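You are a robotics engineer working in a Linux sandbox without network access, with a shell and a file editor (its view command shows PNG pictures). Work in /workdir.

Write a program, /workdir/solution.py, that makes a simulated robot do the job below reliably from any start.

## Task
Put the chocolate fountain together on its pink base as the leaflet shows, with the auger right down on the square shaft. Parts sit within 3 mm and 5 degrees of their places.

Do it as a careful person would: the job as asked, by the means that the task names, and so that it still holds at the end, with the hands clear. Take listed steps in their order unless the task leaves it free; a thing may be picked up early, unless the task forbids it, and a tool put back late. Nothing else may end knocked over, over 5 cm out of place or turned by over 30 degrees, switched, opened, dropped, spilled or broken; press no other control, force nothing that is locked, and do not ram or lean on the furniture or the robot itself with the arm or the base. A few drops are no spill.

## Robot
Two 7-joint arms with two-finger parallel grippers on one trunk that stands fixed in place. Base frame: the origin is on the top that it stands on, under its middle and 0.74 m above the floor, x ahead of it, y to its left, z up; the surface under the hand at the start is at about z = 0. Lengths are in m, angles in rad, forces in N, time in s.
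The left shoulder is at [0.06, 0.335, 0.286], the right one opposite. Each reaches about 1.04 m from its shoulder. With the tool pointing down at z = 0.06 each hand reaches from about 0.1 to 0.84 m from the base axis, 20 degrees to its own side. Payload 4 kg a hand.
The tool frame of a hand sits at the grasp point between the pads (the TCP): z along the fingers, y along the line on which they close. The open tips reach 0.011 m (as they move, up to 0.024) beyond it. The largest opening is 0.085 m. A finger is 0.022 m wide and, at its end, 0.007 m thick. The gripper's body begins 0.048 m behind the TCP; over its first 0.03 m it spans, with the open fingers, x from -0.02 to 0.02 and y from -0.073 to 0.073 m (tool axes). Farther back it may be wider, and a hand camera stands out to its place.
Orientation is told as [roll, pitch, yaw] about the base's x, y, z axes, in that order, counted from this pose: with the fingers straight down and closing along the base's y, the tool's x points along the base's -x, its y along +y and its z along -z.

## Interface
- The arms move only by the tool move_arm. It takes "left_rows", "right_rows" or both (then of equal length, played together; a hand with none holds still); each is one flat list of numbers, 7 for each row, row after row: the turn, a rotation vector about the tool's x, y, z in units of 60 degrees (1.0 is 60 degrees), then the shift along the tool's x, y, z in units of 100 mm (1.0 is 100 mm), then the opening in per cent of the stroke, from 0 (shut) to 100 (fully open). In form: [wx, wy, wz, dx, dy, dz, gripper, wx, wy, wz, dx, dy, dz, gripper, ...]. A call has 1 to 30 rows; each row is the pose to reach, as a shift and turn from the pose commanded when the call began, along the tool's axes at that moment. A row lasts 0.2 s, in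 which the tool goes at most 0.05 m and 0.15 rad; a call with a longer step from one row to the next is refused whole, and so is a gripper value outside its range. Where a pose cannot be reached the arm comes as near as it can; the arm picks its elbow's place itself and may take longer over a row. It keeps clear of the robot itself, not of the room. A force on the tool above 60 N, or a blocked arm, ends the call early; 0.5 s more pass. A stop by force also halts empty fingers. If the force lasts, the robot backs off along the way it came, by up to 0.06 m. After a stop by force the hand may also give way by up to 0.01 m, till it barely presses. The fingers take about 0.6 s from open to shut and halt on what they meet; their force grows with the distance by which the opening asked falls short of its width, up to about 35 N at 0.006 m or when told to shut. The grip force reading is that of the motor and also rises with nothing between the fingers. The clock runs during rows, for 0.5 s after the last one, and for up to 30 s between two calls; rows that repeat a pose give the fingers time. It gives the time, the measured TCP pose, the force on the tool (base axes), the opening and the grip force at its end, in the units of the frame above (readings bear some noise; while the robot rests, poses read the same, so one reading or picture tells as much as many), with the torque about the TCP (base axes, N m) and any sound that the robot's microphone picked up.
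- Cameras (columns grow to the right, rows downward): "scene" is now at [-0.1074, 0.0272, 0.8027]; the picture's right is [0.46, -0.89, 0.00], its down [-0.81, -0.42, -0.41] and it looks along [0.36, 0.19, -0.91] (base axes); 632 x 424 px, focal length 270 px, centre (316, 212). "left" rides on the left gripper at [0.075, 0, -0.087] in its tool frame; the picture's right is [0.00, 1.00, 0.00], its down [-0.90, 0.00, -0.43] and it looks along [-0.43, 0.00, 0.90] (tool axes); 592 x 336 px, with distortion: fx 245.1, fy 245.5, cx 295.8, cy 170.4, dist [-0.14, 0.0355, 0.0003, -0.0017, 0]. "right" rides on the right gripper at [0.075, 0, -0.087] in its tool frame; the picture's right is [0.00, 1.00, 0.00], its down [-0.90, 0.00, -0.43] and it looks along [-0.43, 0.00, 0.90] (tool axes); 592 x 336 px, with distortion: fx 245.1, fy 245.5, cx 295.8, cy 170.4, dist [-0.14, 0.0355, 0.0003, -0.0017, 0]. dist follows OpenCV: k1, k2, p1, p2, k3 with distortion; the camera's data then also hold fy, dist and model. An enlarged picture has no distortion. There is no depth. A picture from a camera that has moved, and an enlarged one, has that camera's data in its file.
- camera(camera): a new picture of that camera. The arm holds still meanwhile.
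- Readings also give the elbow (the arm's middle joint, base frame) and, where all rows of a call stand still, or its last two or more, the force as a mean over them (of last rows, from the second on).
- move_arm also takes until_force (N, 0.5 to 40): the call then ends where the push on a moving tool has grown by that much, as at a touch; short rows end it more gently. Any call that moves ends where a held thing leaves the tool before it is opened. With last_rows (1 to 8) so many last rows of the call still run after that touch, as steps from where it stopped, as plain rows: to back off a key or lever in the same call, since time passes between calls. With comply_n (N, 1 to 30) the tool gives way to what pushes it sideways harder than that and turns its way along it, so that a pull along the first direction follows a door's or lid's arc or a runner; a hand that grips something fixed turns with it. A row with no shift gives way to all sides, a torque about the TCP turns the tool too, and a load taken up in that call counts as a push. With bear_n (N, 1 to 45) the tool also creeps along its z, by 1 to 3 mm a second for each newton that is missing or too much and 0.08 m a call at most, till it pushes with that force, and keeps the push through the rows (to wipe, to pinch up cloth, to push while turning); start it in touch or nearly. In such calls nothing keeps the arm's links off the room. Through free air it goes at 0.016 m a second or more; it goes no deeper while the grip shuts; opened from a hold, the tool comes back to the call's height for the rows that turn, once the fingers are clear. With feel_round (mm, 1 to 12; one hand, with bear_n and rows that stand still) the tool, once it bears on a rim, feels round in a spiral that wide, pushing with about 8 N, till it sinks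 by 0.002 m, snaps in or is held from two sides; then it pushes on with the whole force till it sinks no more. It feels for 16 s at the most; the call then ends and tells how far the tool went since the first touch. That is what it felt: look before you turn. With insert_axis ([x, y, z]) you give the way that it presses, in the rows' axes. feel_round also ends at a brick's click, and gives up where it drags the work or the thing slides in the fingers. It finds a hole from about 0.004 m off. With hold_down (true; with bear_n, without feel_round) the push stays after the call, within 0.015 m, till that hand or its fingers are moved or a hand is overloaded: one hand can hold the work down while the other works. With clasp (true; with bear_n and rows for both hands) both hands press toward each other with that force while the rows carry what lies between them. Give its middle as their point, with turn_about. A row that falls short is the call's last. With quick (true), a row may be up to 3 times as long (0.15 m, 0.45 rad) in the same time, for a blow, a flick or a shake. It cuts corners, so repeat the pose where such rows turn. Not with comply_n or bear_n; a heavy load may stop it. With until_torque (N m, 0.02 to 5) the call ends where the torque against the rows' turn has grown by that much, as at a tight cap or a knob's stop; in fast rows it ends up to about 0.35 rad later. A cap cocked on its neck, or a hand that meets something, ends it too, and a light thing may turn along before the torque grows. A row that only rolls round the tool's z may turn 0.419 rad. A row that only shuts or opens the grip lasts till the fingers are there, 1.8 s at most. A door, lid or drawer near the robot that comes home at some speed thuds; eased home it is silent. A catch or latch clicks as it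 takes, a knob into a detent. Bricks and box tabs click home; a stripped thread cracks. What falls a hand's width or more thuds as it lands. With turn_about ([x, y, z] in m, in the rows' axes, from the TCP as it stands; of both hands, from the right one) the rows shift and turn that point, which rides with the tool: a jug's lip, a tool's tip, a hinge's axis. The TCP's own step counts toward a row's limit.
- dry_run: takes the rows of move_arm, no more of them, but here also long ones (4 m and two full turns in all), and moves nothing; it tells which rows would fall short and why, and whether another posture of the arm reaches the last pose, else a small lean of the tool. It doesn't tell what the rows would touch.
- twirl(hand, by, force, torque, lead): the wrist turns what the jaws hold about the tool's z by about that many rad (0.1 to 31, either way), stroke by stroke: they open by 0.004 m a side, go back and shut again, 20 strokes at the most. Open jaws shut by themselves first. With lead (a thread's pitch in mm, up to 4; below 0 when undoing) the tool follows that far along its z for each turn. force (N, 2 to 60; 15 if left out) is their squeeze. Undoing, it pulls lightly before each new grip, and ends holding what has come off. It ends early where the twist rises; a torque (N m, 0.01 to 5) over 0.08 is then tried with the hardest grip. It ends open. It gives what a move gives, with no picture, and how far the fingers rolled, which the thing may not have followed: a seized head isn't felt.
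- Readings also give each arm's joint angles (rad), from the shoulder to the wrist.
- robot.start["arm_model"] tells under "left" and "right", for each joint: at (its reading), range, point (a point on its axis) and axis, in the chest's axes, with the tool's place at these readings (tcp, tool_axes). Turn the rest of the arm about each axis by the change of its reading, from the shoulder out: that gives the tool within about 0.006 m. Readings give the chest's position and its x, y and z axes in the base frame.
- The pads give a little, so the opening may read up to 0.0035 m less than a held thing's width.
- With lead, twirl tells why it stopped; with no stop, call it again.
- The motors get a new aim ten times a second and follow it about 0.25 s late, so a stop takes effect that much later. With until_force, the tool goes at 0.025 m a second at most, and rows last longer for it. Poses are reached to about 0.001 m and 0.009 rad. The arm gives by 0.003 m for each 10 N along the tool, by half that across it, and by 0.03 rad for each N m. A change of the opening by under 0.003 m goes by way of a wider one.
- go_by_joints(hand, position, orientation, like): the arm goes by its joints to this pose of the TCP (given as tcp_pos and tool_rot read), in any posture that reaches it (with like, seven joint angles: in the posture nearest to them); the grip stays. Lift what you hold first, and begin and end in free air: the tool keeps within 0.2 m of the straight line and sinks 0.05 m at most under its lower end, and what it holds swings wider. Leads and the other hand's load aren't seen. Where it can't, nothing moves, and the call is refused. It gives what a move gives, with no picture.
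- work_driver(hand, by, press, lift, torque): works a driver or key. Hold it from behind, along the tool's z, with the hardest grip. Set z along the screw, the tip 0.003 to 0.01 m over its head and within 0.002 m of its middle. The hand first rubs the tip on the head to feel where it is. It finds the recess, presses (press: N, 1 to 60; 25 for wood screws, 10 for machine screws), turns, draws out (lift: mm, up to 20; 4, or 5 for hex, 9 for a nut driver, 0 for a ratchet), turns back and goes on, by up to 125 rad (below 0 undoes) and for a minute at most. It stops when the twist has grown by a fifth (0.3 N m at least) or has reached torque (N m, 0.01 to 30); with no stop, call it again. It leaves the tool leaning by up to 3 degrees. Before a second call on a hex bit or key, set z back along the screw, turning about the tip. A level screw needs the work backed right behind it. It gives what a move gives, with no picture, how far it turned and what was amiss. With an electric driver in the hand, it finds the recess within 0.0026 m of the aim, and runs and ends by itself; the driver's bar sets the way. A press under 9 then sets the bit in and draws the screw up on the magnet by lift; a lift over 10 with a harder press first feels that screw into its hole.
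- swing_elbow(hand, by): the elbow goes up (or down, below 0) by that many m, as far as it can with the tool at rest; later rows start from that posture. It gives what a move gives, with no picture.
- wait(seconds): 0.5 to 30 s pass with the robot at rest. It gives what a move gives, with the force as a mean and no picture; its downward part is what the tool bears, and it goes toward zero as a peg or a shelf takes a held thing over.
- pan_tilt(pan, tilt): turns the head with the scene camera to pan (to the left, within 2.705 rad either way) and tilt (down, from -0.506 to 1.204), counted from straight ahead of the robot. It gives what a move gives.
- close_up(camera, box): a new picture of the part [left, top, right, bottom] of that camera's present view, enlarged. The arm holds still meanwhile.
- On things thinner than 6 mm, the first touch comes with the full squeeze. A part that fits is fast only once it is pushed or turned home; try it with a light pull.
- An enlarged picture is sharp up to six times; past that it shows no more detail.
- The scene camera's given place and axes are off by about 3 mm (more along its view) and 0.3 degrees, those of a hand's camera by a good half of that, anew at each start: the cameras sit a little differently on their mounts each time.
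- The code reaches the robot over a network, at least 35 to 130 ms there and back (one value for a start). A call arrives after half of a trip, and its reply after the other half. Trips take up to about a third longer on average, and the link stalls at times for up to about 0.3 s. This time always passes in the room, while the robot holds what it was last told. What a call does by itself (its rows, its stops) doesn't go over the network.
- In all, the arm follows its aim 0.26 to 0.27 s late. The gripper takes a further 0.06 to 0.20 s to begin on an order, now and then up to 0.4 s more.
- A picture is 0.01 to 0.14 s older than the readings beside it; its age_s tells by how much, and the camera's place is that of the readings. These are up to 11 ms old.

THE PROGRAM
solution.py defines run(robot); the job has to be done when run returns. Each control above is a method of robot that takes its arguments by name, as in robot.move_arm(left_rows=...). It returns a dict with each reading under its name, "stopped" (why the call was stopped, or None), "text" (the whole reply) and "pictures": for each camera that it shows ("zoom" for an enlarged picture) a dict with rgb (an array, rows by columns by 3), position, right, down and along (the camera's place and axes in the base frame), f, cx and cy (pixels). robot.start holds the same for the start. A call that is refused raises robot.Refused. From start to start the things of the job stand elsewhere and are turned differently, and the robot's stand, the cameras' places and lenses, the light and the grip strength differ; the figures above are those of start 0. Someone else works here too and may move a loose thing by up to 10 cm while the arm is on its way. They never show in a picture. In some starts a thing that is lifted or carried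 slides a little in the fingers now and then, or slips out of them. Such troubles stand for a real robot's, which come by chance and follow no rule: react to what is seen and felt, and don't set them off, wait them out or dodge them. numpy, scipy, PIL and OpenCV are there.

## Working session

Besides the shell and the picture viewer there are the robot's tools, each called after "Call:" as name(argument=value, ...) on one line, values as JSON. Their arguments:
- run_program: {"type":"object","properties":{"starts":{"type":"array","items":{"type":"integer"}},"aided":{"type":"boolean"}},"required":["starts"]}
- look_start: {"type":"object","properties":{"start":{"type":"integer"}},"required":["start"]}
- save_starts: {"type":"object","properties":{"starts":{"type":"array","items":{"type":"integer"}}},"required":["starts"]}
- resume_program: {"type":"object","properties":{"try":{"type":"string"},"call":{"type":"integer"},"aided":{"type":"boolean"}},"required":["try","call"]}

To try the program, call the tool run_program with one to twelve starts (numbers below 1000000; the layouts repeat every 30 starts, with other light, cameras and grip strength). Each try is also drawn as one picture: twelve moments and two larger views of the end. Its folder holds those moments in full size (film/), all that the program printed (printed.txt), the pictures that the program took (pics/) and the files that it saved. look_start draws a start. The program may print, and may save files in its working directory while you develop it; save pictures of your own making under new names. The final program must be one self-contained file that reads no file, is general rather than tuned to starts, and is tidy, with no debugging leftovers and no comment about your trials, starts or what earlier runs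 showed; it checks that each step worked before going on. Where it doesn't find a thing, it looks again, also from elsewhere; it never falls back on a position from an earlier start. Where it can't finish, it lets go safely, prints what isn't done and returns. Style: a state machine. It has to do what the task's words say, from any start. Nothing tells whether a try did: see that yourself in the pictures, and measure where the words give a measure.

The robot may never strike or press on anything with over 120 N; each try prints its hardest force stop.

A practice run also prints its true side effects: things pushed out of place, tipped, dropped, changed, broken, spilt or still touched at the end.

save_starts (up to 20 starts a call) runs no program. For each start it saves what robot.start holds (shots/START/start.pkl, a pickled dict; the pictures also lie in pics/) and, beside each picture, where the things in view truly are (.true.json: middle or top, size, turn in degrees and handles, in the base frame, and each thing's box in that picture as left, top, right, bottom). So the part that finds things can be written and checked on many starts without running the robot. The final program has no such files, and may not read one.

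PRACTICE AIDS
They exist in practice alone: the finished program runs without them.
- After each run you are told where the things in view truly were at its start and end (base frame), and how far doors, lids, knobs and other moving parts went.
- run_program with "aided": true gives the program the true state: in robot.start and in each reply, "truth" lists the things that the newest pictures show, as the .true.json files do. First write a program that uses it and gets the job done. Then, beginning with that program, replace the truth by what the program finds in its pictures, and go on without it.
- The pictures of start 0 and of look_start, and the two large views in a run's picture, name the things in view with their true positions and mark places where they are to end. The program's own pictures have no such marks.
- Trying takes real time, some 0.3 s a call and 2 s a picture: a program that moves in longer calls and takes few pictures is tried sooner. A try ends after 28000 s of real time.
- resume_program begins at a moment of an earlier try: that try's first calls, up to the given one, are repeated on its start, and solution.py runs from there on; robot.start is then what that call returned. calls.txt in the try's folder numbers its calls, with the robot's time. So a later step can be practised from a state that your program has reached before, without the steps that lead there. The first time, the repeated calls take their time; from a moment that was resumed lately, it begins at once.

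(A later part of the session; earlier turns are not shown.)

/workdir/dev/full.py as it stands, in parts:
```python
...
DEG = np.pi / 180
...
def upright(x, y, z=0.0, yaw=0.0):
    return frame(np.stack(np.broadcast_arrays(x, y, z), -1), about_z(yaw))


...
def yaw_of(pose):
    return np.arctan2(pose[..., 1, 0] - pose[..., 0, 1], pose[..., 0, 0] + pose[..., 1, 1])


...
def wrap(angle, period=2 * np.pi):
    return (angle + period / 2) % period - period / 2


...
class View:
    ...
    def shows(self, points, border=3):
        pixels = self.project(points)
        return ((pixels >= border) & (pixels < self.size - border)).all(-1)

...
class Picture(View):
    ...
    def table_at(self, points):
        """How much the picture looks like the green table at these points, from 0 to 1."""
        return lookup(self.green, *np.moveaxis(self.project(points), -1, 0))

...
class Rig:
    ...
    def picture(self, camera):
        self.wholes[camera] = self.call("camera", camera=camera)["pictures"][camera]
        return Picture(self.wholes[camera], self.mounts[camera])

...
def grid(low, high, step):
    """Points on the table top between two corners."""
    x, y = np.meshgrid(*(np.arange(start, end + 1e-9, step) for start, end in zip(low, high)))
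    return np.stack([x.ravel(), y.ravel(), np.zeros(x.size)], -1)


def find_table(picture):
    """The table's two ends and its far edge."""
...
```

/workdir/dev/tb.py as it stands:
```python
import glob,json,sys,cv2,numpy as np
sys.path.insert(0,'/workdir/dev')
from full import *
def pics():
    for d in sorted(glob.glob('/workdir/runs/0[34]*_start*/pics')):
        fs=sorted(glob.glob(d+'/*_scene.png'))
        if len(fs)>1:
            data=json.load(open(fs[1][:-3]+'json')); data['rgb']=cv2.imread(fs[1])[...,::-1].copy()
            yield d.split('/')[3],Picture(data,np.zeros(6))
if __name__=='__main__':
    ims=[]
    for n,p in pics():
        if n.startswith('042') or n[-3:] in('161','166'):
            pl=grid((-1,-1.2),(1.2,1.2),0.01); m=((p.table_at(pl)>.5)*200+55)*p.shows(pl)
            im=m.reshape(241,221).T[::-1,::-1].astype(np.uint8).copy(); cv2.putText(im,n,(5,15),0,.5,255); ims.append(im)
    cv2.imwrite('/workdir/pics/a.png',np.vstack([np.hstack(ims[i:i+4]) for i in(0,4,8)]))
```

```bash
cd /workdir; cat src/a_base.py; sed -n 1,110p src/c_vision.py; ls runs/042_start21/pics | head
```

```text
"""Put the chocolate fountain together on its pink base, in the leaflet's order.

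Every part is a solid of revolution with a few ribs, so it is found and measured by fitting the
edges of its model to the pictures. A planner picks hand, grasp and posture for each part, and a
state machine fetches it, lowers it by touch and checks that it sits.
Lengths are in m and angles in rad; only the parts' drawings are written in mm.
"""
from collections import Counter
from contextlib import suppress
from dataclasses import dataclass, replace
from functools import lru_cache

import cv2
import numpy as np
from scipy.optimize import least_squares
from scipy.sparse.csgraph import shortest_path
from scipy.spatial.transform import Rotation

MM = 1e-3
DEG = np.pi / 180
HANDS = ("left", "right")
UP = np.array([0.0, 0.0, 1.0])
FINGERS_DOWN = np.diag([-1.0, 1.0, -1.0])


def other(hand):
    return HANDS[1 - HANDS.index(hand)]


class GiveUp(Exception):
    """The job cannot go on."""


class Dropped(Exception):
    """The part has left the fingers."""


# ---------------------------------------------------------------- frames

def turn(vector):
    """Rotation matrices for rotation vectors of any leading shape."""
    vector = np.asarray(vector, float)
    return Rotation.from_rotvec(vector.reshape(-1, 3)).as_matrix().reshape(vector.shape + (3,))


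def turn_of(matrix):
    return Rotation.from_matrix(matrix.reshape(-1, 3, 3)).as_rotvec().reshape(matrix.shape[:-1])


def about_z(angle):
    return turn(np.multiply.outer(angle, UP))


def frame(place=(0, 0, 0), axes=np.eye(3)):
    place, axes = np.asarray(place, float), np.asarray(axes, float)
    pose = np.zeros(np.broadcast_shapes(place.shape[:-1], axes.shape[:-2]) + (4, 4))
    pose[..., :3, :3], pose[..., :3, 3], pose[..., 3, 3] = axes, place, 1
    return pose


def upright(x, y, z=0.0, yaw=0.0):
    return frame(np.stack(np.broadcast_arrays(x, y, z), -1), about_z(yaw))


def shifted(pose, by):
    return frame(pose[..., :3, 3] + by, pose[..., :3, :3])


def carry(pose, points):
    return points @ np.swapaxes(pose[..., :3, :3], -1, -2) + pose[..., None, :3, 3]


def local(pose, points):
    return (points - pose[..., None, :3, 3]) @ pose[..., :3, :3]


def blend(start, end, share):
    """The pose that lies the given share of the way from one pose to another."""
    swing = turn_of(start[:3, :3].T @ end[:3, :3])
    return frame(start[:3, 3] + np.multiply.outer(share, end[:3, 3] - start[:3, 3]),
                 start[:3, :3] @ turn(np.multiply.outer(share, swing)))


def yaw_of(pose):
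    return np.arctan2(pose[..., 1, 0] - pose[..., 0, 1], pose[..., 0, 0] + pose[..., 1, 1])


def lean_of(pose):
    return np.arccos(np.clip(pose[2, 2], -1, 1))


def apart(one, other):
    return np.linalg.norm(one[:2, 3] - other[:2, 3])


def offset(one, other):
    """How far and by what angle two poses differ."""
    return np.linalg.norm(one[:3, 3] - other[:3, 3]), np.linalg.norm(turn_of(one[:3, :3].T @ other[:3, :3]))


def wrap(angle, period=2 * np.pi):
    return (angle + period / 2) % period - period / 2


def unit(vectors):
    return vectors / (np.linalg.norm(vectors, axis=-1, keepdims=True) + 1e-12)


def polar(radius, angle, height):
    return np.stack(np.broadcast_arrays(radius * np.cos(angle), radius * np.sin(angle), height), -1)


# ---------------------------------------------------------------- pictures

def camera_pose(data):
    return frame(data["position"], turn(turn_of(np.column_stack([data["right"], data["down"], data["along"]]))))


class View:
    """A camera's geometry, corrected by what is known of its mount's error."""

    def __init__(self, data, given, mount):
        self.size = np.array(data["rgb"].shape[1::-1])
        self.focal = np.array([data["f"], data.get("fy", data["f"])], float)
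        self.centre = np.array([data["cx"], data["cy"]]) - 0.5
        self.lens, self.given = data.get("dist"), given
        self.set_mount(mount)

    def set_mount(self, mount):
        self.pose = self.given @ frame(mount[:3], turn(mount[3:]))
        self.eye = self.pose[:3, 3]

    def project(self, points):
        seen = (points - self.eye) @ self.pose[:3, :3]
        flat = seen[..., :2] / np.maximum(seen[..., 2:], 1e-3)
        if self.lens is not None:
            k1, k2, p1, p2 = self.lens[:4]
            flat = np.clip(flat, -3, 3)
            x, y, r2 = flat[..., 0], flat[..., 1], (flat ** 2).sum(-1)
            flat = flat * (1 + k1 * r2 + k2 * r2 ** 2)[..., None] + np.stack(
                [2 * p1 * x * y + p2 * (r2 + 2 * x * x), 2 * p2 * x * y + p1 * (r2 + 2 * y * y)], -1)
        return self.centre + self.focal * flat

    def trace(self, poses, points, ways):
        """The pixels of a thing's edge points, and the edges' normals there."""
        pixels = self.project(carry(poses, points))
        return pixels, unit(self.project(carry(poses, points + ways * 0.1 * MM)) - pixels)[..., ::-1] * (-1, 1)

    def shows(self, points, border=3):
        pixels = self.project(points)
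        return ((pixels >= border) & (pixels < self.size - border)).all(-1)

    def faces(self, points):
        return (points - self.eye) @ self.pose[:3, 2] > 0.03

    def grain(self, point):
        """How much of the world one pixel spans at a point."""
        return max((point - self.eye) @ self.pose[:3, 2], 0.02) / self.focal[0]


class Picture(View):
    def __init__(self, data, mount):
        super().__init__(data, camera_pose(data), mount)
        self.tones = cv2.GaussianBlur(np.log(data["rgb"].astype(np.float32) + 20), (0, 0), 0.7)
        green = cv2.GaussianBlur(np.log(data["rgb"] + np.float32(8)) @ np.float32((-0.7, 1, -0.3)), (0, 0), 1)
        self.hue = green - np.percentile(green, 90)
        self.green = np.clip((self.hue + 0.14) / 0.08, 0, 1)
        self.novel, self.unknown = np.ones_like(green), 1 - self.green

    def table_at(self, points):
        """How much the picture looks like the green table at these points, from 0 to 1."""
        return lookup(self.green, *np.moveaxis(self.project(points), -1, 0))

    def cover(self, *things):
        """A mask of the pixels within the outline of some convex things, each given by its points."""
        mask = np.zeros(self.green.shape, np.uint8)
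        for points in filter(len, things):
            cv2.fillConvexPoly(mask, cv2.convexHull(np.clip(self.project(points), -9000, 9000).astype(np.int32)), 1)
        return mask

    def sample(self, image, pixels):
        pixels = pixels.astype(np.float32)
        return cv2.remap(image, pixels[..., 0], pixels[..., 1], cv2.INTER_LINEAR, borderMode=cv2.BORDER_REPLICATE)


def edge_field(tones, blur):
    """Each pixel's edge as a complex number: its sureness, at twice the angle of its normal."""
    slope = (cv2.Sobel(tones, cv2.CV_32F, 1, 0) + 1j * cv2.Sobel(tones, cv2.CV_32F, 0, 1)) / 8
    doubled = (slope * slope).mean(-1)
    doubled /= abs(doubled) + 0.015 ** 2
    return cv2.GaussianBlur(doubled.real, (0, 0), blur) + 1j * cv2.GaussianBlur(doubled.imag, (0, 0), blur)


class Edges:
    """A picture's edges, on a coarser scale."""

    def __init__(self, picture, shrink, blur):
        self.shrink = min(1.0, shrink)
        tones, novel = (cv2.resize(image, None, fx=self.shrink, fy=self.shrink, interpolation=cv2.INTER_AREA)
                        for image in (picture.tones, picture.novel))
        self.field = np.pad((edge_field(tones, blur) * novel ** 2)[1:-1, 1:-1], 1)

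    def agreement(self, pixels, normals):
        """From 1 where an edge with that normal runs through the pixel, to -1 where one runs across."""
        pixels = (pixels + 0.5) * self.shrink - 0.5
        return (lookup(self.field, pixels[..., 0], pixels[..., 1]) * (normals[..., 0] - 1j * normals[..., 1]) ** 2).real


@dataclass
class Fit:
    """A part's pose in a picture, and the edge points (in the part's frame) that bear it out."""
    picture: Picture
    pose: np.ndarray
    match: float = 0.0       # the share of its edges that the picture shows
    weakest: float = 0.0     # that share in the direction in which it is least
    cover: float = 0.0       # the share of its edges that is in view
    points: np.ndarray = None
    normals: np.ndarray = None
    pixels: np.ndarray = None
    rise: float = 0.0

    def sound(self):
000_left.json
000_left.png
000_right.json
000_right.png
000_scene.json
000_scene.png
012_scene.json
012_scene.png
013_zoom.json
013_zoom.png
```

View /workdir/runs/043_start21/pics/000_scene.png

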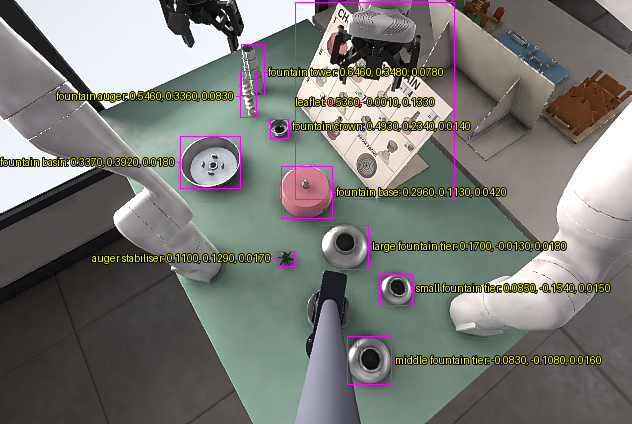

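View /workdir/runs/042_start21/film.png

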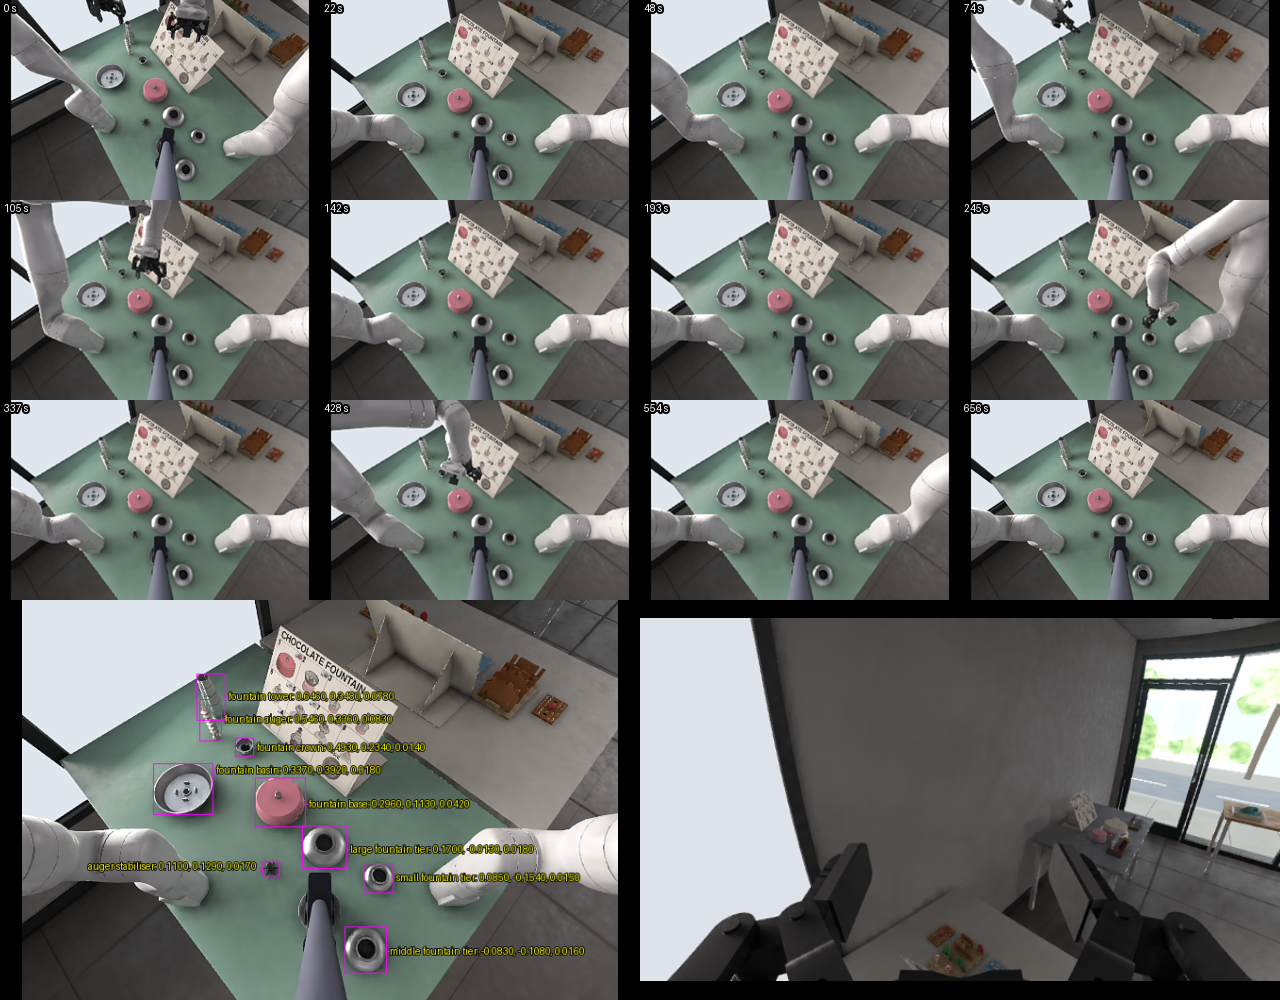

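```bash
cd /workdir/dev; cat > tb2.py <<'EOF'
from tb import *
def ft(picture):
    places = grid((-1.2, -1.2), (1.2, 1.2), 0.01)
    green = np.uint8((picture.table_at(places) > 0.5) & picture.shows(places)).reshape(241, 241)
    green = places[cv2.morphologyEx(green, cv2.MORPH_OPEN, np.ones((5, 5))).ravel() > 0]
    if len(green) < 1500:
        return None
    corners = cv2.boxPoints(cv2.minAreaRect(np.float32(green[:, :2])))
    across, along = sorted(np.diff(corners[:3], axis=0), key=np.linalg.norm)
    return upright(*corners.mean(0), 0, wrap(np.arctan2(*across[::-1]), np.pi)), np.linalg.norm([across, along], axis=1) / 2
seen=set()
for n,p in pics():
    t,h=ft(p); old=find_table(p)
    print(n, int(n.split('start')[1])%30, 'yaw %.1f'%(yaw_of(t)/DEG), 'size',(2*h).round(3), 'ends',(t[1,3]-h[1]).round(2),(t[1,3]+h[1]).round(2),'far',(t[0,3]+h[0]).round(2),'| old',np.round(old[0],2),round(old[1],2))
EOF
python tb2.py
```

```text
038_start120 0 yaw 0.0 size [0.81 1.19] ends -0.39 0.8 far 0.75 | old [-0.39  0.8 ] 0.75
038_start128 8 yaw 0.0 size [0.8  1.19] ends -0.4 0.79 far 0.73 | old [-0.4   0.79] 0.73
038_start129 9 yaw 0.0 size [0.81 1.19] ends -0.6 0.59 far 0.75 | old [-0.6   0.59] 0.75
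038_start130 10 yaw -90.0 size [1.19 1.31] ends -0.7 0.61 far 1.14 | old [-0.64  0.55] 0.68
038_start132 12 yaw 0.0 size [0.81 1.28] ends -0.69 0.59 far 0.75 | old [-0.69  0.5 ] 0.75
038_start133 13 yaw 0.0 size [0.81 1.31] ends -0.53 0.78 far 0.74 | old [-0.53  0.66] 0.73
039_start134 14 yaw 0.0 size [0.81 1.2 ] ends -0.51 0.69 far 0.75 | old [-0.51  0.69] 0.75
039_start135 15 yaw 0.0 size [0.8  1.19] ends -0.39 0.8 far 0.74 | old [-0.39  0.8 ] 0.74
039_start137 17 yaw 0.6 size [0.804 1.519] ends -0.6 0.91 far 0.74 | old [-0.6   0.59] 0.74
039_start138 18 yaw 0.6 size [0.811 1.202] ends -0.65 0.55 far 0.7 | old [-0.64  0.55] 0.69
039_start139 19 yaw 0.0 size [0.8  1.18] ends -0.59 0.59 far 0.73 | old [-0.59  0.59] 0.73
039_start150 0 yaw 0.6 size [0.804 1.185] ends -0.39 0.79 far 0.74 | old [-0.39  0.79] 0.74
039_start151 1 yaw 0.0 size [0.81 1.2 ] ends -0.5 0.7 far 0.75 | old [-0.5  0.7] 0.75
039_start152 2 yaw 0.0 size [0.81 1.19] ends -0.4 0.79 far 0.74 | old [-0.4   0.79] 0.74
039_start153 3 yaw 0.0 size [0.8  1.19] ends -0.5 0.69 far 0.73 | old [-0.5   0.69] 0.73
039_start154 4 yaw 0.0 size [0.79 1.19] ends -0.6 0.59 far 0.72 | old [-0.6   0.58] 0.72
039_start155 5 yaw 0.0 size [0.8  1.19] ends -0.69 0.5 far 0.75 | old [-0.69  0.5 ] 0.75
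039_start156 6 yaw 0.0 size [0.81 1.2 ] ends -0.49 0.71 far 0.74 | old [-0.49  0.71] 0.74
040_start157 7 yaw 0.0 size [0.79 1.19] ends -0.6 0.59 far 0.73 | old [-0.6   0.59] 0.73
040_start158 8 yaw 0.5 size [0.801 1.194] ends -0.4 0.79 far 0.74 | old [-0.4   0.79] 0.73
040_start159 9 yaw 0.0 size [0.8 1.2] ends -0.6 0.6 far 0.74 | old [-0.6  0.6] 0.74
040_start160 10 yaw 0.0 size [0.79 1.18] ends -0.64 0.54 far 0.69 | old [-0.64  0.54] 0.69
040_start161 11 yaw 0.0 size [0.8 1.2] ends -0.65 0.55 far 0.71 | old [-0.65  0.55] 0.71
040_start162 12 yaw 0.0 size [0.8  1.18] ends -0.7 0.48 far 0.74 | old [-0.7   0.48] 0.74
040_start163 13 yaw 0.0 size [0.8  1.19] ends -0.55 0.64 far 0.74 | old [-0.55  0.64] 0.74
040_start164 14 yaw 0.0 size [0.8  1.19] ends -0.49 0.7 far 0.73 | old [-0.49  0.7 ] 0.73
040_start165 15 yaw 0.0 size [0.8 1.2] ends -0.4 0.8 far 0.74 | old [-0.4  0.8] 0.74
040_start166 16 yaw 0.0 size [0.8 1.2] ends -0.55 0.65 far 0.71 | old [-0.55  0.65] 0.7
040_start167 17 yaw 0.0 size [0.8  1.19] ends -0.6 0.59 far 0.74 | old [-0.6   0.59] 0.74
040_start168 18 yaw 0.0 size [0.8  1.18] ends -0.64 0.54 far 0.69 | old [-0.64  0.54] 0.68
041_start162 12 yaw 0.0 size [0.8  1.18] ends -0.7 0.48 far 0.74 | old [-0.7   0.48] 0.74
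041_start169 19 yaw 0.6 size [0.816 1.215] ends -0.61 0.6 far 0.76 | old [-0.61  0.6 ] 0.76
041_start180 0 yaw 0.7 size [0.806 1.201] ends -0.41 0.79 far 0.74 | old [-0.41  0.79] 0.74
041_start181 1 yaw 0.0 size [0.81 1.18] ends -0.49 0.69 far 0.75 | old [-0.49  0.69] 0.74
041_start182 2 yaw 0.6 size [0.812 1.197] ends -0.4 0.8 far 0.75 | old [-0.4  0.8] 0.75
041_start183 3 yaw 0.0 size [0.8  1.19] ends -0.51 0.68 far 0.74 | old [-0.51  0.68] 0.74
041_start184 4 yaw 0.0 size [0.8  1.19] ends -0.58 0.61 far 0.74 | old [-0.58  0.61] 0.74
041_start185 5 yaw 0.0 size [0.81 1.18] ends -0.7 0.48 far 0.75 | old [-0.7   0.49] 0.74
041_start186 6 yaw 0.0 size [0.8  1.19] ends -0.49 0.7 far 0.74 | old [-0.49  0.7 ] 0.74
041_start187 7 yaw 0.0 size [0.81 1.2 ] ends -0.59 0.61 far 0.75 | old [-0.59  0.61] 0.75
041_start188 8 yaw 0.0 size [0.79 1.19] ends -0.4 0.79 far 0.73 | old [-0.4   0.79] 0.73
041_start189 9 yaw 0.0 size [0.81 1.2 ] ends -0.6 0.6 far 0.75 | old [-0.6  0.6] 0.75
042_start20 20 yaw 0.6 size [0.803 1.194] ends -0.54 0.65 far 0.74 | old [-0.54  0.65] 0.73
042_start21 21 yaw -4.0 size [1.144 1.369] ends -0.59 0.77 far 0.97 | old [-0.44  0.71] 0.9
042_start22 22 yaw 0.0 size [0.79 1.18] ends -0.69 0.49 far 0.73 | old [-0.69  0.49] 0.73
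042_start23 23 yaw 0.0 size [0.8 1.2] ends -0.61 0.59 far 0.74 | old [-0.61  0.59] 0.74
042_start24 24 yaw 0.0 size [0.81 1.2 ] ends -0.4 0.8 far 0.74 | old [-0.4  0.8] 0.74
042_start25 25 yaw 0.0 size [0.8 1.2] ends -0.7 0.5 far 0.74 | old [-0.7  0.5] 0.74
042_start26 26 yaw 0.0 size [0.81 1.19] ends -0.7 0.49 far 0.75 | old [-0.7   0.49] 0.74
042_start27 27 yaw 0.0 size [0.8  1.19] ends -0.49 0.7 far 0.73 | old [-0.49  0.7 ] 0.73
042_start28 28 yaw 0.0 size [0.8 1.2] ends -0.7 0.5 far 0.74 | old [-0.7  0.5] 0.74
042_start29 29 yaw 0.0 size [0.8  1.19] ends -0.49 0.7 far 0.74 | old [-0.49  0.7 ] 0.74
```

```bash
cd /workdir; cat src/e_rig.py; sed -n 1,120p src/d_arm.py; grep -n "ends\|\.far\|TABLE_DEPTH" src/*.py
```

```text
# ---------------------------------------------------------------- the controls

class Rig:
    """The robot's controls and readings, in terms of poses."""

    def __init__(self, robot):
        self.robot, self.now = robot, dict(robot.start)
        self.arms = {hand: Arm(self.now["arm_model"][hand], self.now["chest position"]) for hand in HANDS}
        self.grips = dict.fromkeys(HANDS, 100.0)
        self.wholes = dict(self.now["pictures"])
        self.mounts = {camera: np.zeros(6) for camera in self.wholes}
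        self.lenses = {hand: np.linalg.inv(self.tool(hand)) @ camera_pose(self.wholes[hand]) for hand in HANDS}

    def call(self, control, **arguments):
        reply = getattr(self.robot, control)(**arguments)
        self.now.update(reply)
        if "left the tool" in (reply.get("stopped") or ""):
            raise Dropped
        return reply

    def tool(self, hand):
        axes = Rotation.from_euler("xyz", self.now[hand + "_tool_rot"]).as_matrix() @ FINGERS_DOWN
        return frame(self.now[hand + "_tcp_pos"], axes)

    def joints(self, hand):
        return np.array(self.now[hand + "_joint angles"])

    def opening(self, hand):
        return self.now[hand + "_opening"]

    def rows(self, hand, poses):
        steps = np.linalg.inv(self.tool(hand)) @ np.array(poses)
        turns, shifts = turn_of(steps[:, :3, :3]) / (60 * DEG), steps[:, :3, 3] / (100 * MM)
        return {hand + "_rows": np.hstack([turns, shifts, np.full((len(steps), 1), self.grips[hand])]).ravel().tolist()}

    def play(self, hand, poses, **guard):
        """Runs one row for each pose, and tells whether all of them ran."""
        while len(poses):
            count = 1
            while count < min(30, len(poses)) and offset(self.tool(hand), poses[count])[1] < 2.6:
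                count += 1
            reply = self.call("move_arm", **self.rows(hand, poses[:count]), **guard)
            if reply["stopped"] or offset(self.tool(hand), poses[count - 1])[0] > 0.02:
                return False
            poses = poses[count:]
        return True

    def follow(self, hand, poses, pace=0.025, **guard):
        """Moves the tool through the poses at so much a row, and tells whether nothing stopped it."""
        rows = [self.tool(hand)]
        for pose in poses:
            distance, angle = offset(rows[-1], pose)
            count = max(1, int(np.ceil(max(distance / pace, angle / min(0.13, 6 * pace)))))
            rows += list(blend(rows[-1], pose, np.arange(1, count + 1) / count))
        return self.play(hand, rows[1:], **guard)

    def shift(self, hand, by, pace, **guard):
        """Moves the tool without a turn, by whole mm: the arm does not resolve less, and would hunt."""
        return self.follow(hand, [shifted(self.tool(hand), np.round(by, 3))], pace, **guard)

    def grip(self, hand, opening):
        self.grips[hand] = float(np.clip(100 * opening / STROKE, 0, 100))
        self.play(hand, [self.tool(hand)] * 2)

    def swing(self, hand, goal, splits=3):
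        """Goes straight in the joints to a posture, in stretches that keep the tool near a straight line."""
        start = self.joints(hand)
        tools = self.arms[hand].forward(np.linspace(start, goal, 11))[0]
        places = tools[:, :3, 3]
        direct = (np.linalg.norm(places - np.linspace(places[0], places[-1], 11), axis=1).max() < 0.08
                  and places[:, 2].min() > places[[0, -1], 2].min() - 0.025 and abs(goal - start)[:6].max() < 1.3)
        if direct or not splits:
            angles = Rotation.from_matrix(tools[-1, :3, :3] @ FINGERS_DOWN).as_euler("xyz")
            try:
                reply = self.call("go_by_joints", hand=hand, position=places[-1].tolist(),
                                  orientation=angles.tolist(), like=goal.tolist())
                return not reply["stopped"] and abs(self.joints(hand) - goal).max() < 0.3
            except self.robot.Refused:
                if not splits:
                    return False
        return self.swing(hand, (start + goal) / 2, splits - 1) and self.swing(hand, goal, splits - 1)

    def view(self, camera):
        """The camera's present geometry, without taking a picture."""
        given = self.tool(camera) @ self.lenses[camera] if camera in HANDS else camera_pose(self.wholes[camera])
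        return View(self.wholes[camera], given, self.mounts[camera])

    def picture(self, camera):
        self.wholes[camera] = self.call("camera", camera=camera)["pictures"][camera]
        return Picture(self.wholes[camera], self.mounts[camera])

    def turn_head(self, pan, tilt):
        self.call("pan_tilt", pan=float(pan), tilt=float(tilt))
        return self.picture("scene")

    def zoom(self, camera, points):
        """An enlarged picture that takes in the points."""
        view = self.view(camera)
        view.set_mount(np.zeros(6))
        pixels = np.clip(view.project(points), 0, view.size)
        size = view.size * np.clip(((np.ptp(pixels, axis=0) + 8) / view.size).max(), 1 / 6, 1)
        corner = np.clip((pixels.min(0) + pixels.max(0) - size) / 2, 0, view.size - size)
        box = np.append(corner, corner + size).round().astype(int).tolist()
        return Picture(self.call("close_up", camera=camera, box=box)["pictures"]["zoom"], self.mounts[camera])


# ---------------------------------------------------------------- the arms and the room

STROKE = 0.085
PAD_HALF = 0.011
PAD_BALLS = 16
LINK_BALLS = 12


def tip_reach(opening):
    """How far beyond the TCP the fingers end; they grow longer as they shut."""
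    return np.interp(opening, (0.026, 0.04, 0.055, 0.07, STROKE), (0.0225, 0.0215, 0.02, 0.0165, 0.011))


def hand_balls(opening):
    """Balls (x, y, z, radius) in the tool frame that fill pads, finger links, palm, camera and wrist."""
    half, tip = opening / 2, tip_reach(opening)
    balls = [(x, side * (half + 0.004), tip - back, 0.006)
             for side in (1, -1) for x in (0.006, -0.006) for back in (0.006, 0.016, 0.026, 0.036)]
    for side in (1, -1):
        balls += [(0, side * (half + 0.015), tip - 0.045, 0.016), (0, side * (half / 2 + 0.033), -0.06, 0.02),
                  (0, side * 0.04, -0.085, 0.021), (0, side * (half / 2 + 0.006), -0.06, 0.02),
                  (0.062, side * 0.03, -0.152, 0.023)]
    balls += [(0, 0, -0.073, 0.025), (-0.044, 0, -0.094, 0.017), (-0.044, 0, -0.11, 0.017), (0.085, 0, -0.099, 0.02),
              (0.06, 0, -0.12, 0.016), (0.062, 0, -0.152, 0.023), (0, 0, -0.112, 0.041), (0, 0, -0.145, 0.045)]
    return np.array(balls + [(0, 0, -back, 0.053) for back in (0.185, 0.225, 0.265, 0.31)])


def grasps(step, yaw, tilt):
    """Tool poses in the part's frame, leaning by tilt with the camera uppermost."""
    axes = turn(np.multiply.outer(tilt, (0, 1, 0))) @ FINGERS_DOWN
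    corner = polar(PAD_HALF * np.cos(2 * tilt), 0, step.fingertip * MM)
    return upright(0, 0, 0, yaw) @ frame(corner - axes @ (-PAD_HALF, 0, tip_reach(step.width * MM)), axes)


def pinches(step, yaw, tilt, bite):
    """Tool poses from any side of the part, with the fingertips so far past its axis."""
    axes = about_z(yaw) @ turn(np.multiply.outer(tilt, (0, 1, 0))) @ FINGERS_DOWN
    return backed(frame(UP * step.fingertip * MM, axes), tip_reach(step.width * MM) - bite)


def nips(step, yaw):
    """Tool poses that pinch the wall of a bowl from its open side."""
    tip = np.array([0, step.wall, step.fingertip]) * MM
    axes = turn((np.arctan2(step.part.radius - tip[1], tip[2]), 0, 0))
    return upright(0, 0, 0, yaw) @ backed(frame(tip, axes), tip_reach(step.width * MM))


def backed(tool, by):
    return tool @ upright(0, 0, -by)


def dread(gap, wanted):
    """A cost that grows from nothing at the wanted gap to one at none, and is endless beyond."""
    return np.where(gap > 0, np.clip(1 - gap / wanted, 0, 1) ** 2, np.inf)


def from_line(points, start, end):
    way = np.subtract(end, start)
    share = np.clip((points - start) @ way / (way @ way), 0, 1)
    return np.linalg.norm(points - start - share[..., None] * way, axis=-1)


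class Arm:
    """One arm's kinematics, for many postures at once."""

    def __init__(self, model, chest):
        self.rest = np.array(model["at"])
        self.low, self.high = np.transpose(model["range"])
        self.axes, self.points = unit(np.array(model["axis"])), np.add(model["point"], chest)
        self.tool = frame(np.add(model["tcp"], chest), turn(turn_of(np.transpose(model["tool_axes"]))))
        self.foot = self.points[0] * (1, 1, 0)
        self.skews = np.cross(np.eye(3), self.axes[:, None])

    def forward(self, joints):
        """The tool's pose, and a point and the direction of each joint's axis."""
        angles = (joints - self.rest)[..., None, None]
        turns = np.eye(3) + np.sin(angles) * self.skews + (1 - np.cos(angles)) * (self.skews @ self.skews)
        axes, place = np.broadcast_to(np.eye(3), joints.shape[:-1] + (3, 3)), 0.0
        points, ways = [], []
        for index, point in enumerate(self.points):
            points.append(axes @ point + place)
            ways.append(axes @ self.axes[index])
            axes = axes @ turns[..., index, :, :]
            place = points[-1] - axes @ point
        return frame(place, axes) @ self.tool, np.stack(points, -2), np.stack(ways, -2)

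    def solve(self, joints, goals, rounds):
        """Steps the postures toward tool poses with the least joint motion; also tells what is left over."""
        for _ in range(rounds):
            tools, points, ways = self.forward(joints)
            place = tools[..., :3, 3]
            error = np.concatenate([3 * (goals[..., :3, 3] - place),
                                    turn_of(goals[..., :3, :3] @ np.swapaxes(tools[..., :3, :3], -1, -2))], -1)
            slopes = np.concatenate([3 * np.cross(ways, place[..., None, :] - points), ways], -1)
            square = np.swapaxes(slopes, -1, -2) @ slopes + 1e-3 * np.eye(6)
            step = (slopes @ np.linalg.solve(square, error[..., None]))[..., 0]
            step /= np.maximum(abs(step).max(-1, keepdims=True) / 0.5, 1)
            joints = np.clip(joints + step, self.low, self.high)
        return joints, np.linalg.norm(error, axis=-1)

    def track(self, joints, paths):
        """The postures along paths of tool poses, and whether each path can be followed."""
        postures, fine = [], True
        for goals in np.swapaxes(paths, 0, 1):
            joints, left = self.solve(joints, goals, 3)
            postures.append(joints)
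            fine = fine & (left < 0.01)
        return np.stack(postures, 1), fine

    def freedom(self, joints):
        """How far a posture is from the nearest joint limit, and from a stretched elbow."""
        return np.minimum(np.minimum(joints - self.low, self.high - joints).min(-1), joints[..., 3] - 0.3)

    def strain(self, postures):
        """The cost of paths that come near a joint limit or a straight wrist."""
        return 3 * dread(self.freedom(postures).min(1) - 0.08, 0.35) + dread(abs(postures[..., 5]).min(1) + 0.01, 0.5)

    def balls(self, joints, opening):
        """Centres and radii of the balls that fill the hand, the forearm and the upper arm."""
        tools, points, _ = self.forward(joints)
src/b_parts.py:102:        ends = np.sort((np.array([[0], [self.height]]) - points[:, 2]) / (way[:, 2] + 1e-9), 0)
src/b_parts.py:103:        first = np.maximum(np.maximum(middle - half, ends[0]), skip)
src/b_parts.py:104:        last = np.minimum(middle + half, ends[1])
src/b_parts.py:240:    seat: float          # where it ends
src/d_arm.py:140:        self.ends = self.far = self.leaflet = None
src/d_arm.py:182:        gaps = [y - self.ends[0] + 0.04, self.ends[1] + 0.04 - y, np.maximum(self.far + 0.03 - x, z - 0.33), x + 0.3,
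src/f_plan.py:96:        arm, ends = self.rig.arms[hand], np.array([self.rig.joints(hand), goal])
src/f_plan.py:97:        raised = [arm.solve(ends, shifted(arm.forward(ends)[0], rise * UP), 8)[0] for rise in (0.06, 0.15, 0.28)]
src/f_plan.py:99:        between = weights @ np.vstack([ends, REST]) + self.random.normal(0, 0.25, (40, 7))
src/f_plan.py:101:        nodes = np.vstack([ends, nodes[(arm.freedom(nodes) > 0.05) & (self.gap(hand, nodes, *load) > 0.01)]])
src/f_plan.py:103:        start_gap, goal_gap = self.gap(hand, ends, *load) - 0.003
src/f_plan.py:212:        places = grid((0.15, self.room.ends[0] + 0.15), (0.55, self.room.ends[1] - 0.15), 0.02)
src/g_find.py:4:TABLE_DEPTH = 0.8
src/g_find.py:15:    """The table's two ends and its far edge."""
src/g_find.py:45:    places = grid((0.05, room.ends[0] + 0.1), (room.far, room.ends[1] - 0.1), 0.015)
src/h_eyes.py:35:        table = grid((room.far - TABLE_DEPTH + 0.01, room.ends[0] + 0.01), (room.far - 0.01, room.ends[1] - 0.01), 0.01)
src/h_eyes.py:75:        far, ends = self.room.far, self.room.ends
src/h_eyes.py:76:        places = grid(np.maximum(low, (far - TABLE_DEPTH, ends[0])), np.minimum(high, (far, ends[1])), step)
src/h_eyes.py:80:        cuts = np.linspace(*self.room.ends, 4)
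src/i_job.py:235:        self.room.ends, self.room.far = (-0.4, 0.4), 0.7
src/i_job.py:240:            self.room.ends = min(self.room.ends[0], span.min() - 0.06), max(self.room.ends[1], span.max() + 0.06)
src/i_job.py:246:                self.room.ends, self.room.far = table
src/i_job.py:445:        """Turns the auger to both ends of its play on the square shaft, and leaves it halfway between them."""
src/i_job.py:446:        ends = []
src/i_job.py:450:            ends.append(yaw_of(self.load()))
src/i_job.py:451:        self.spin(wrap(ends[0] - ends[1]) / 2, 6)
```

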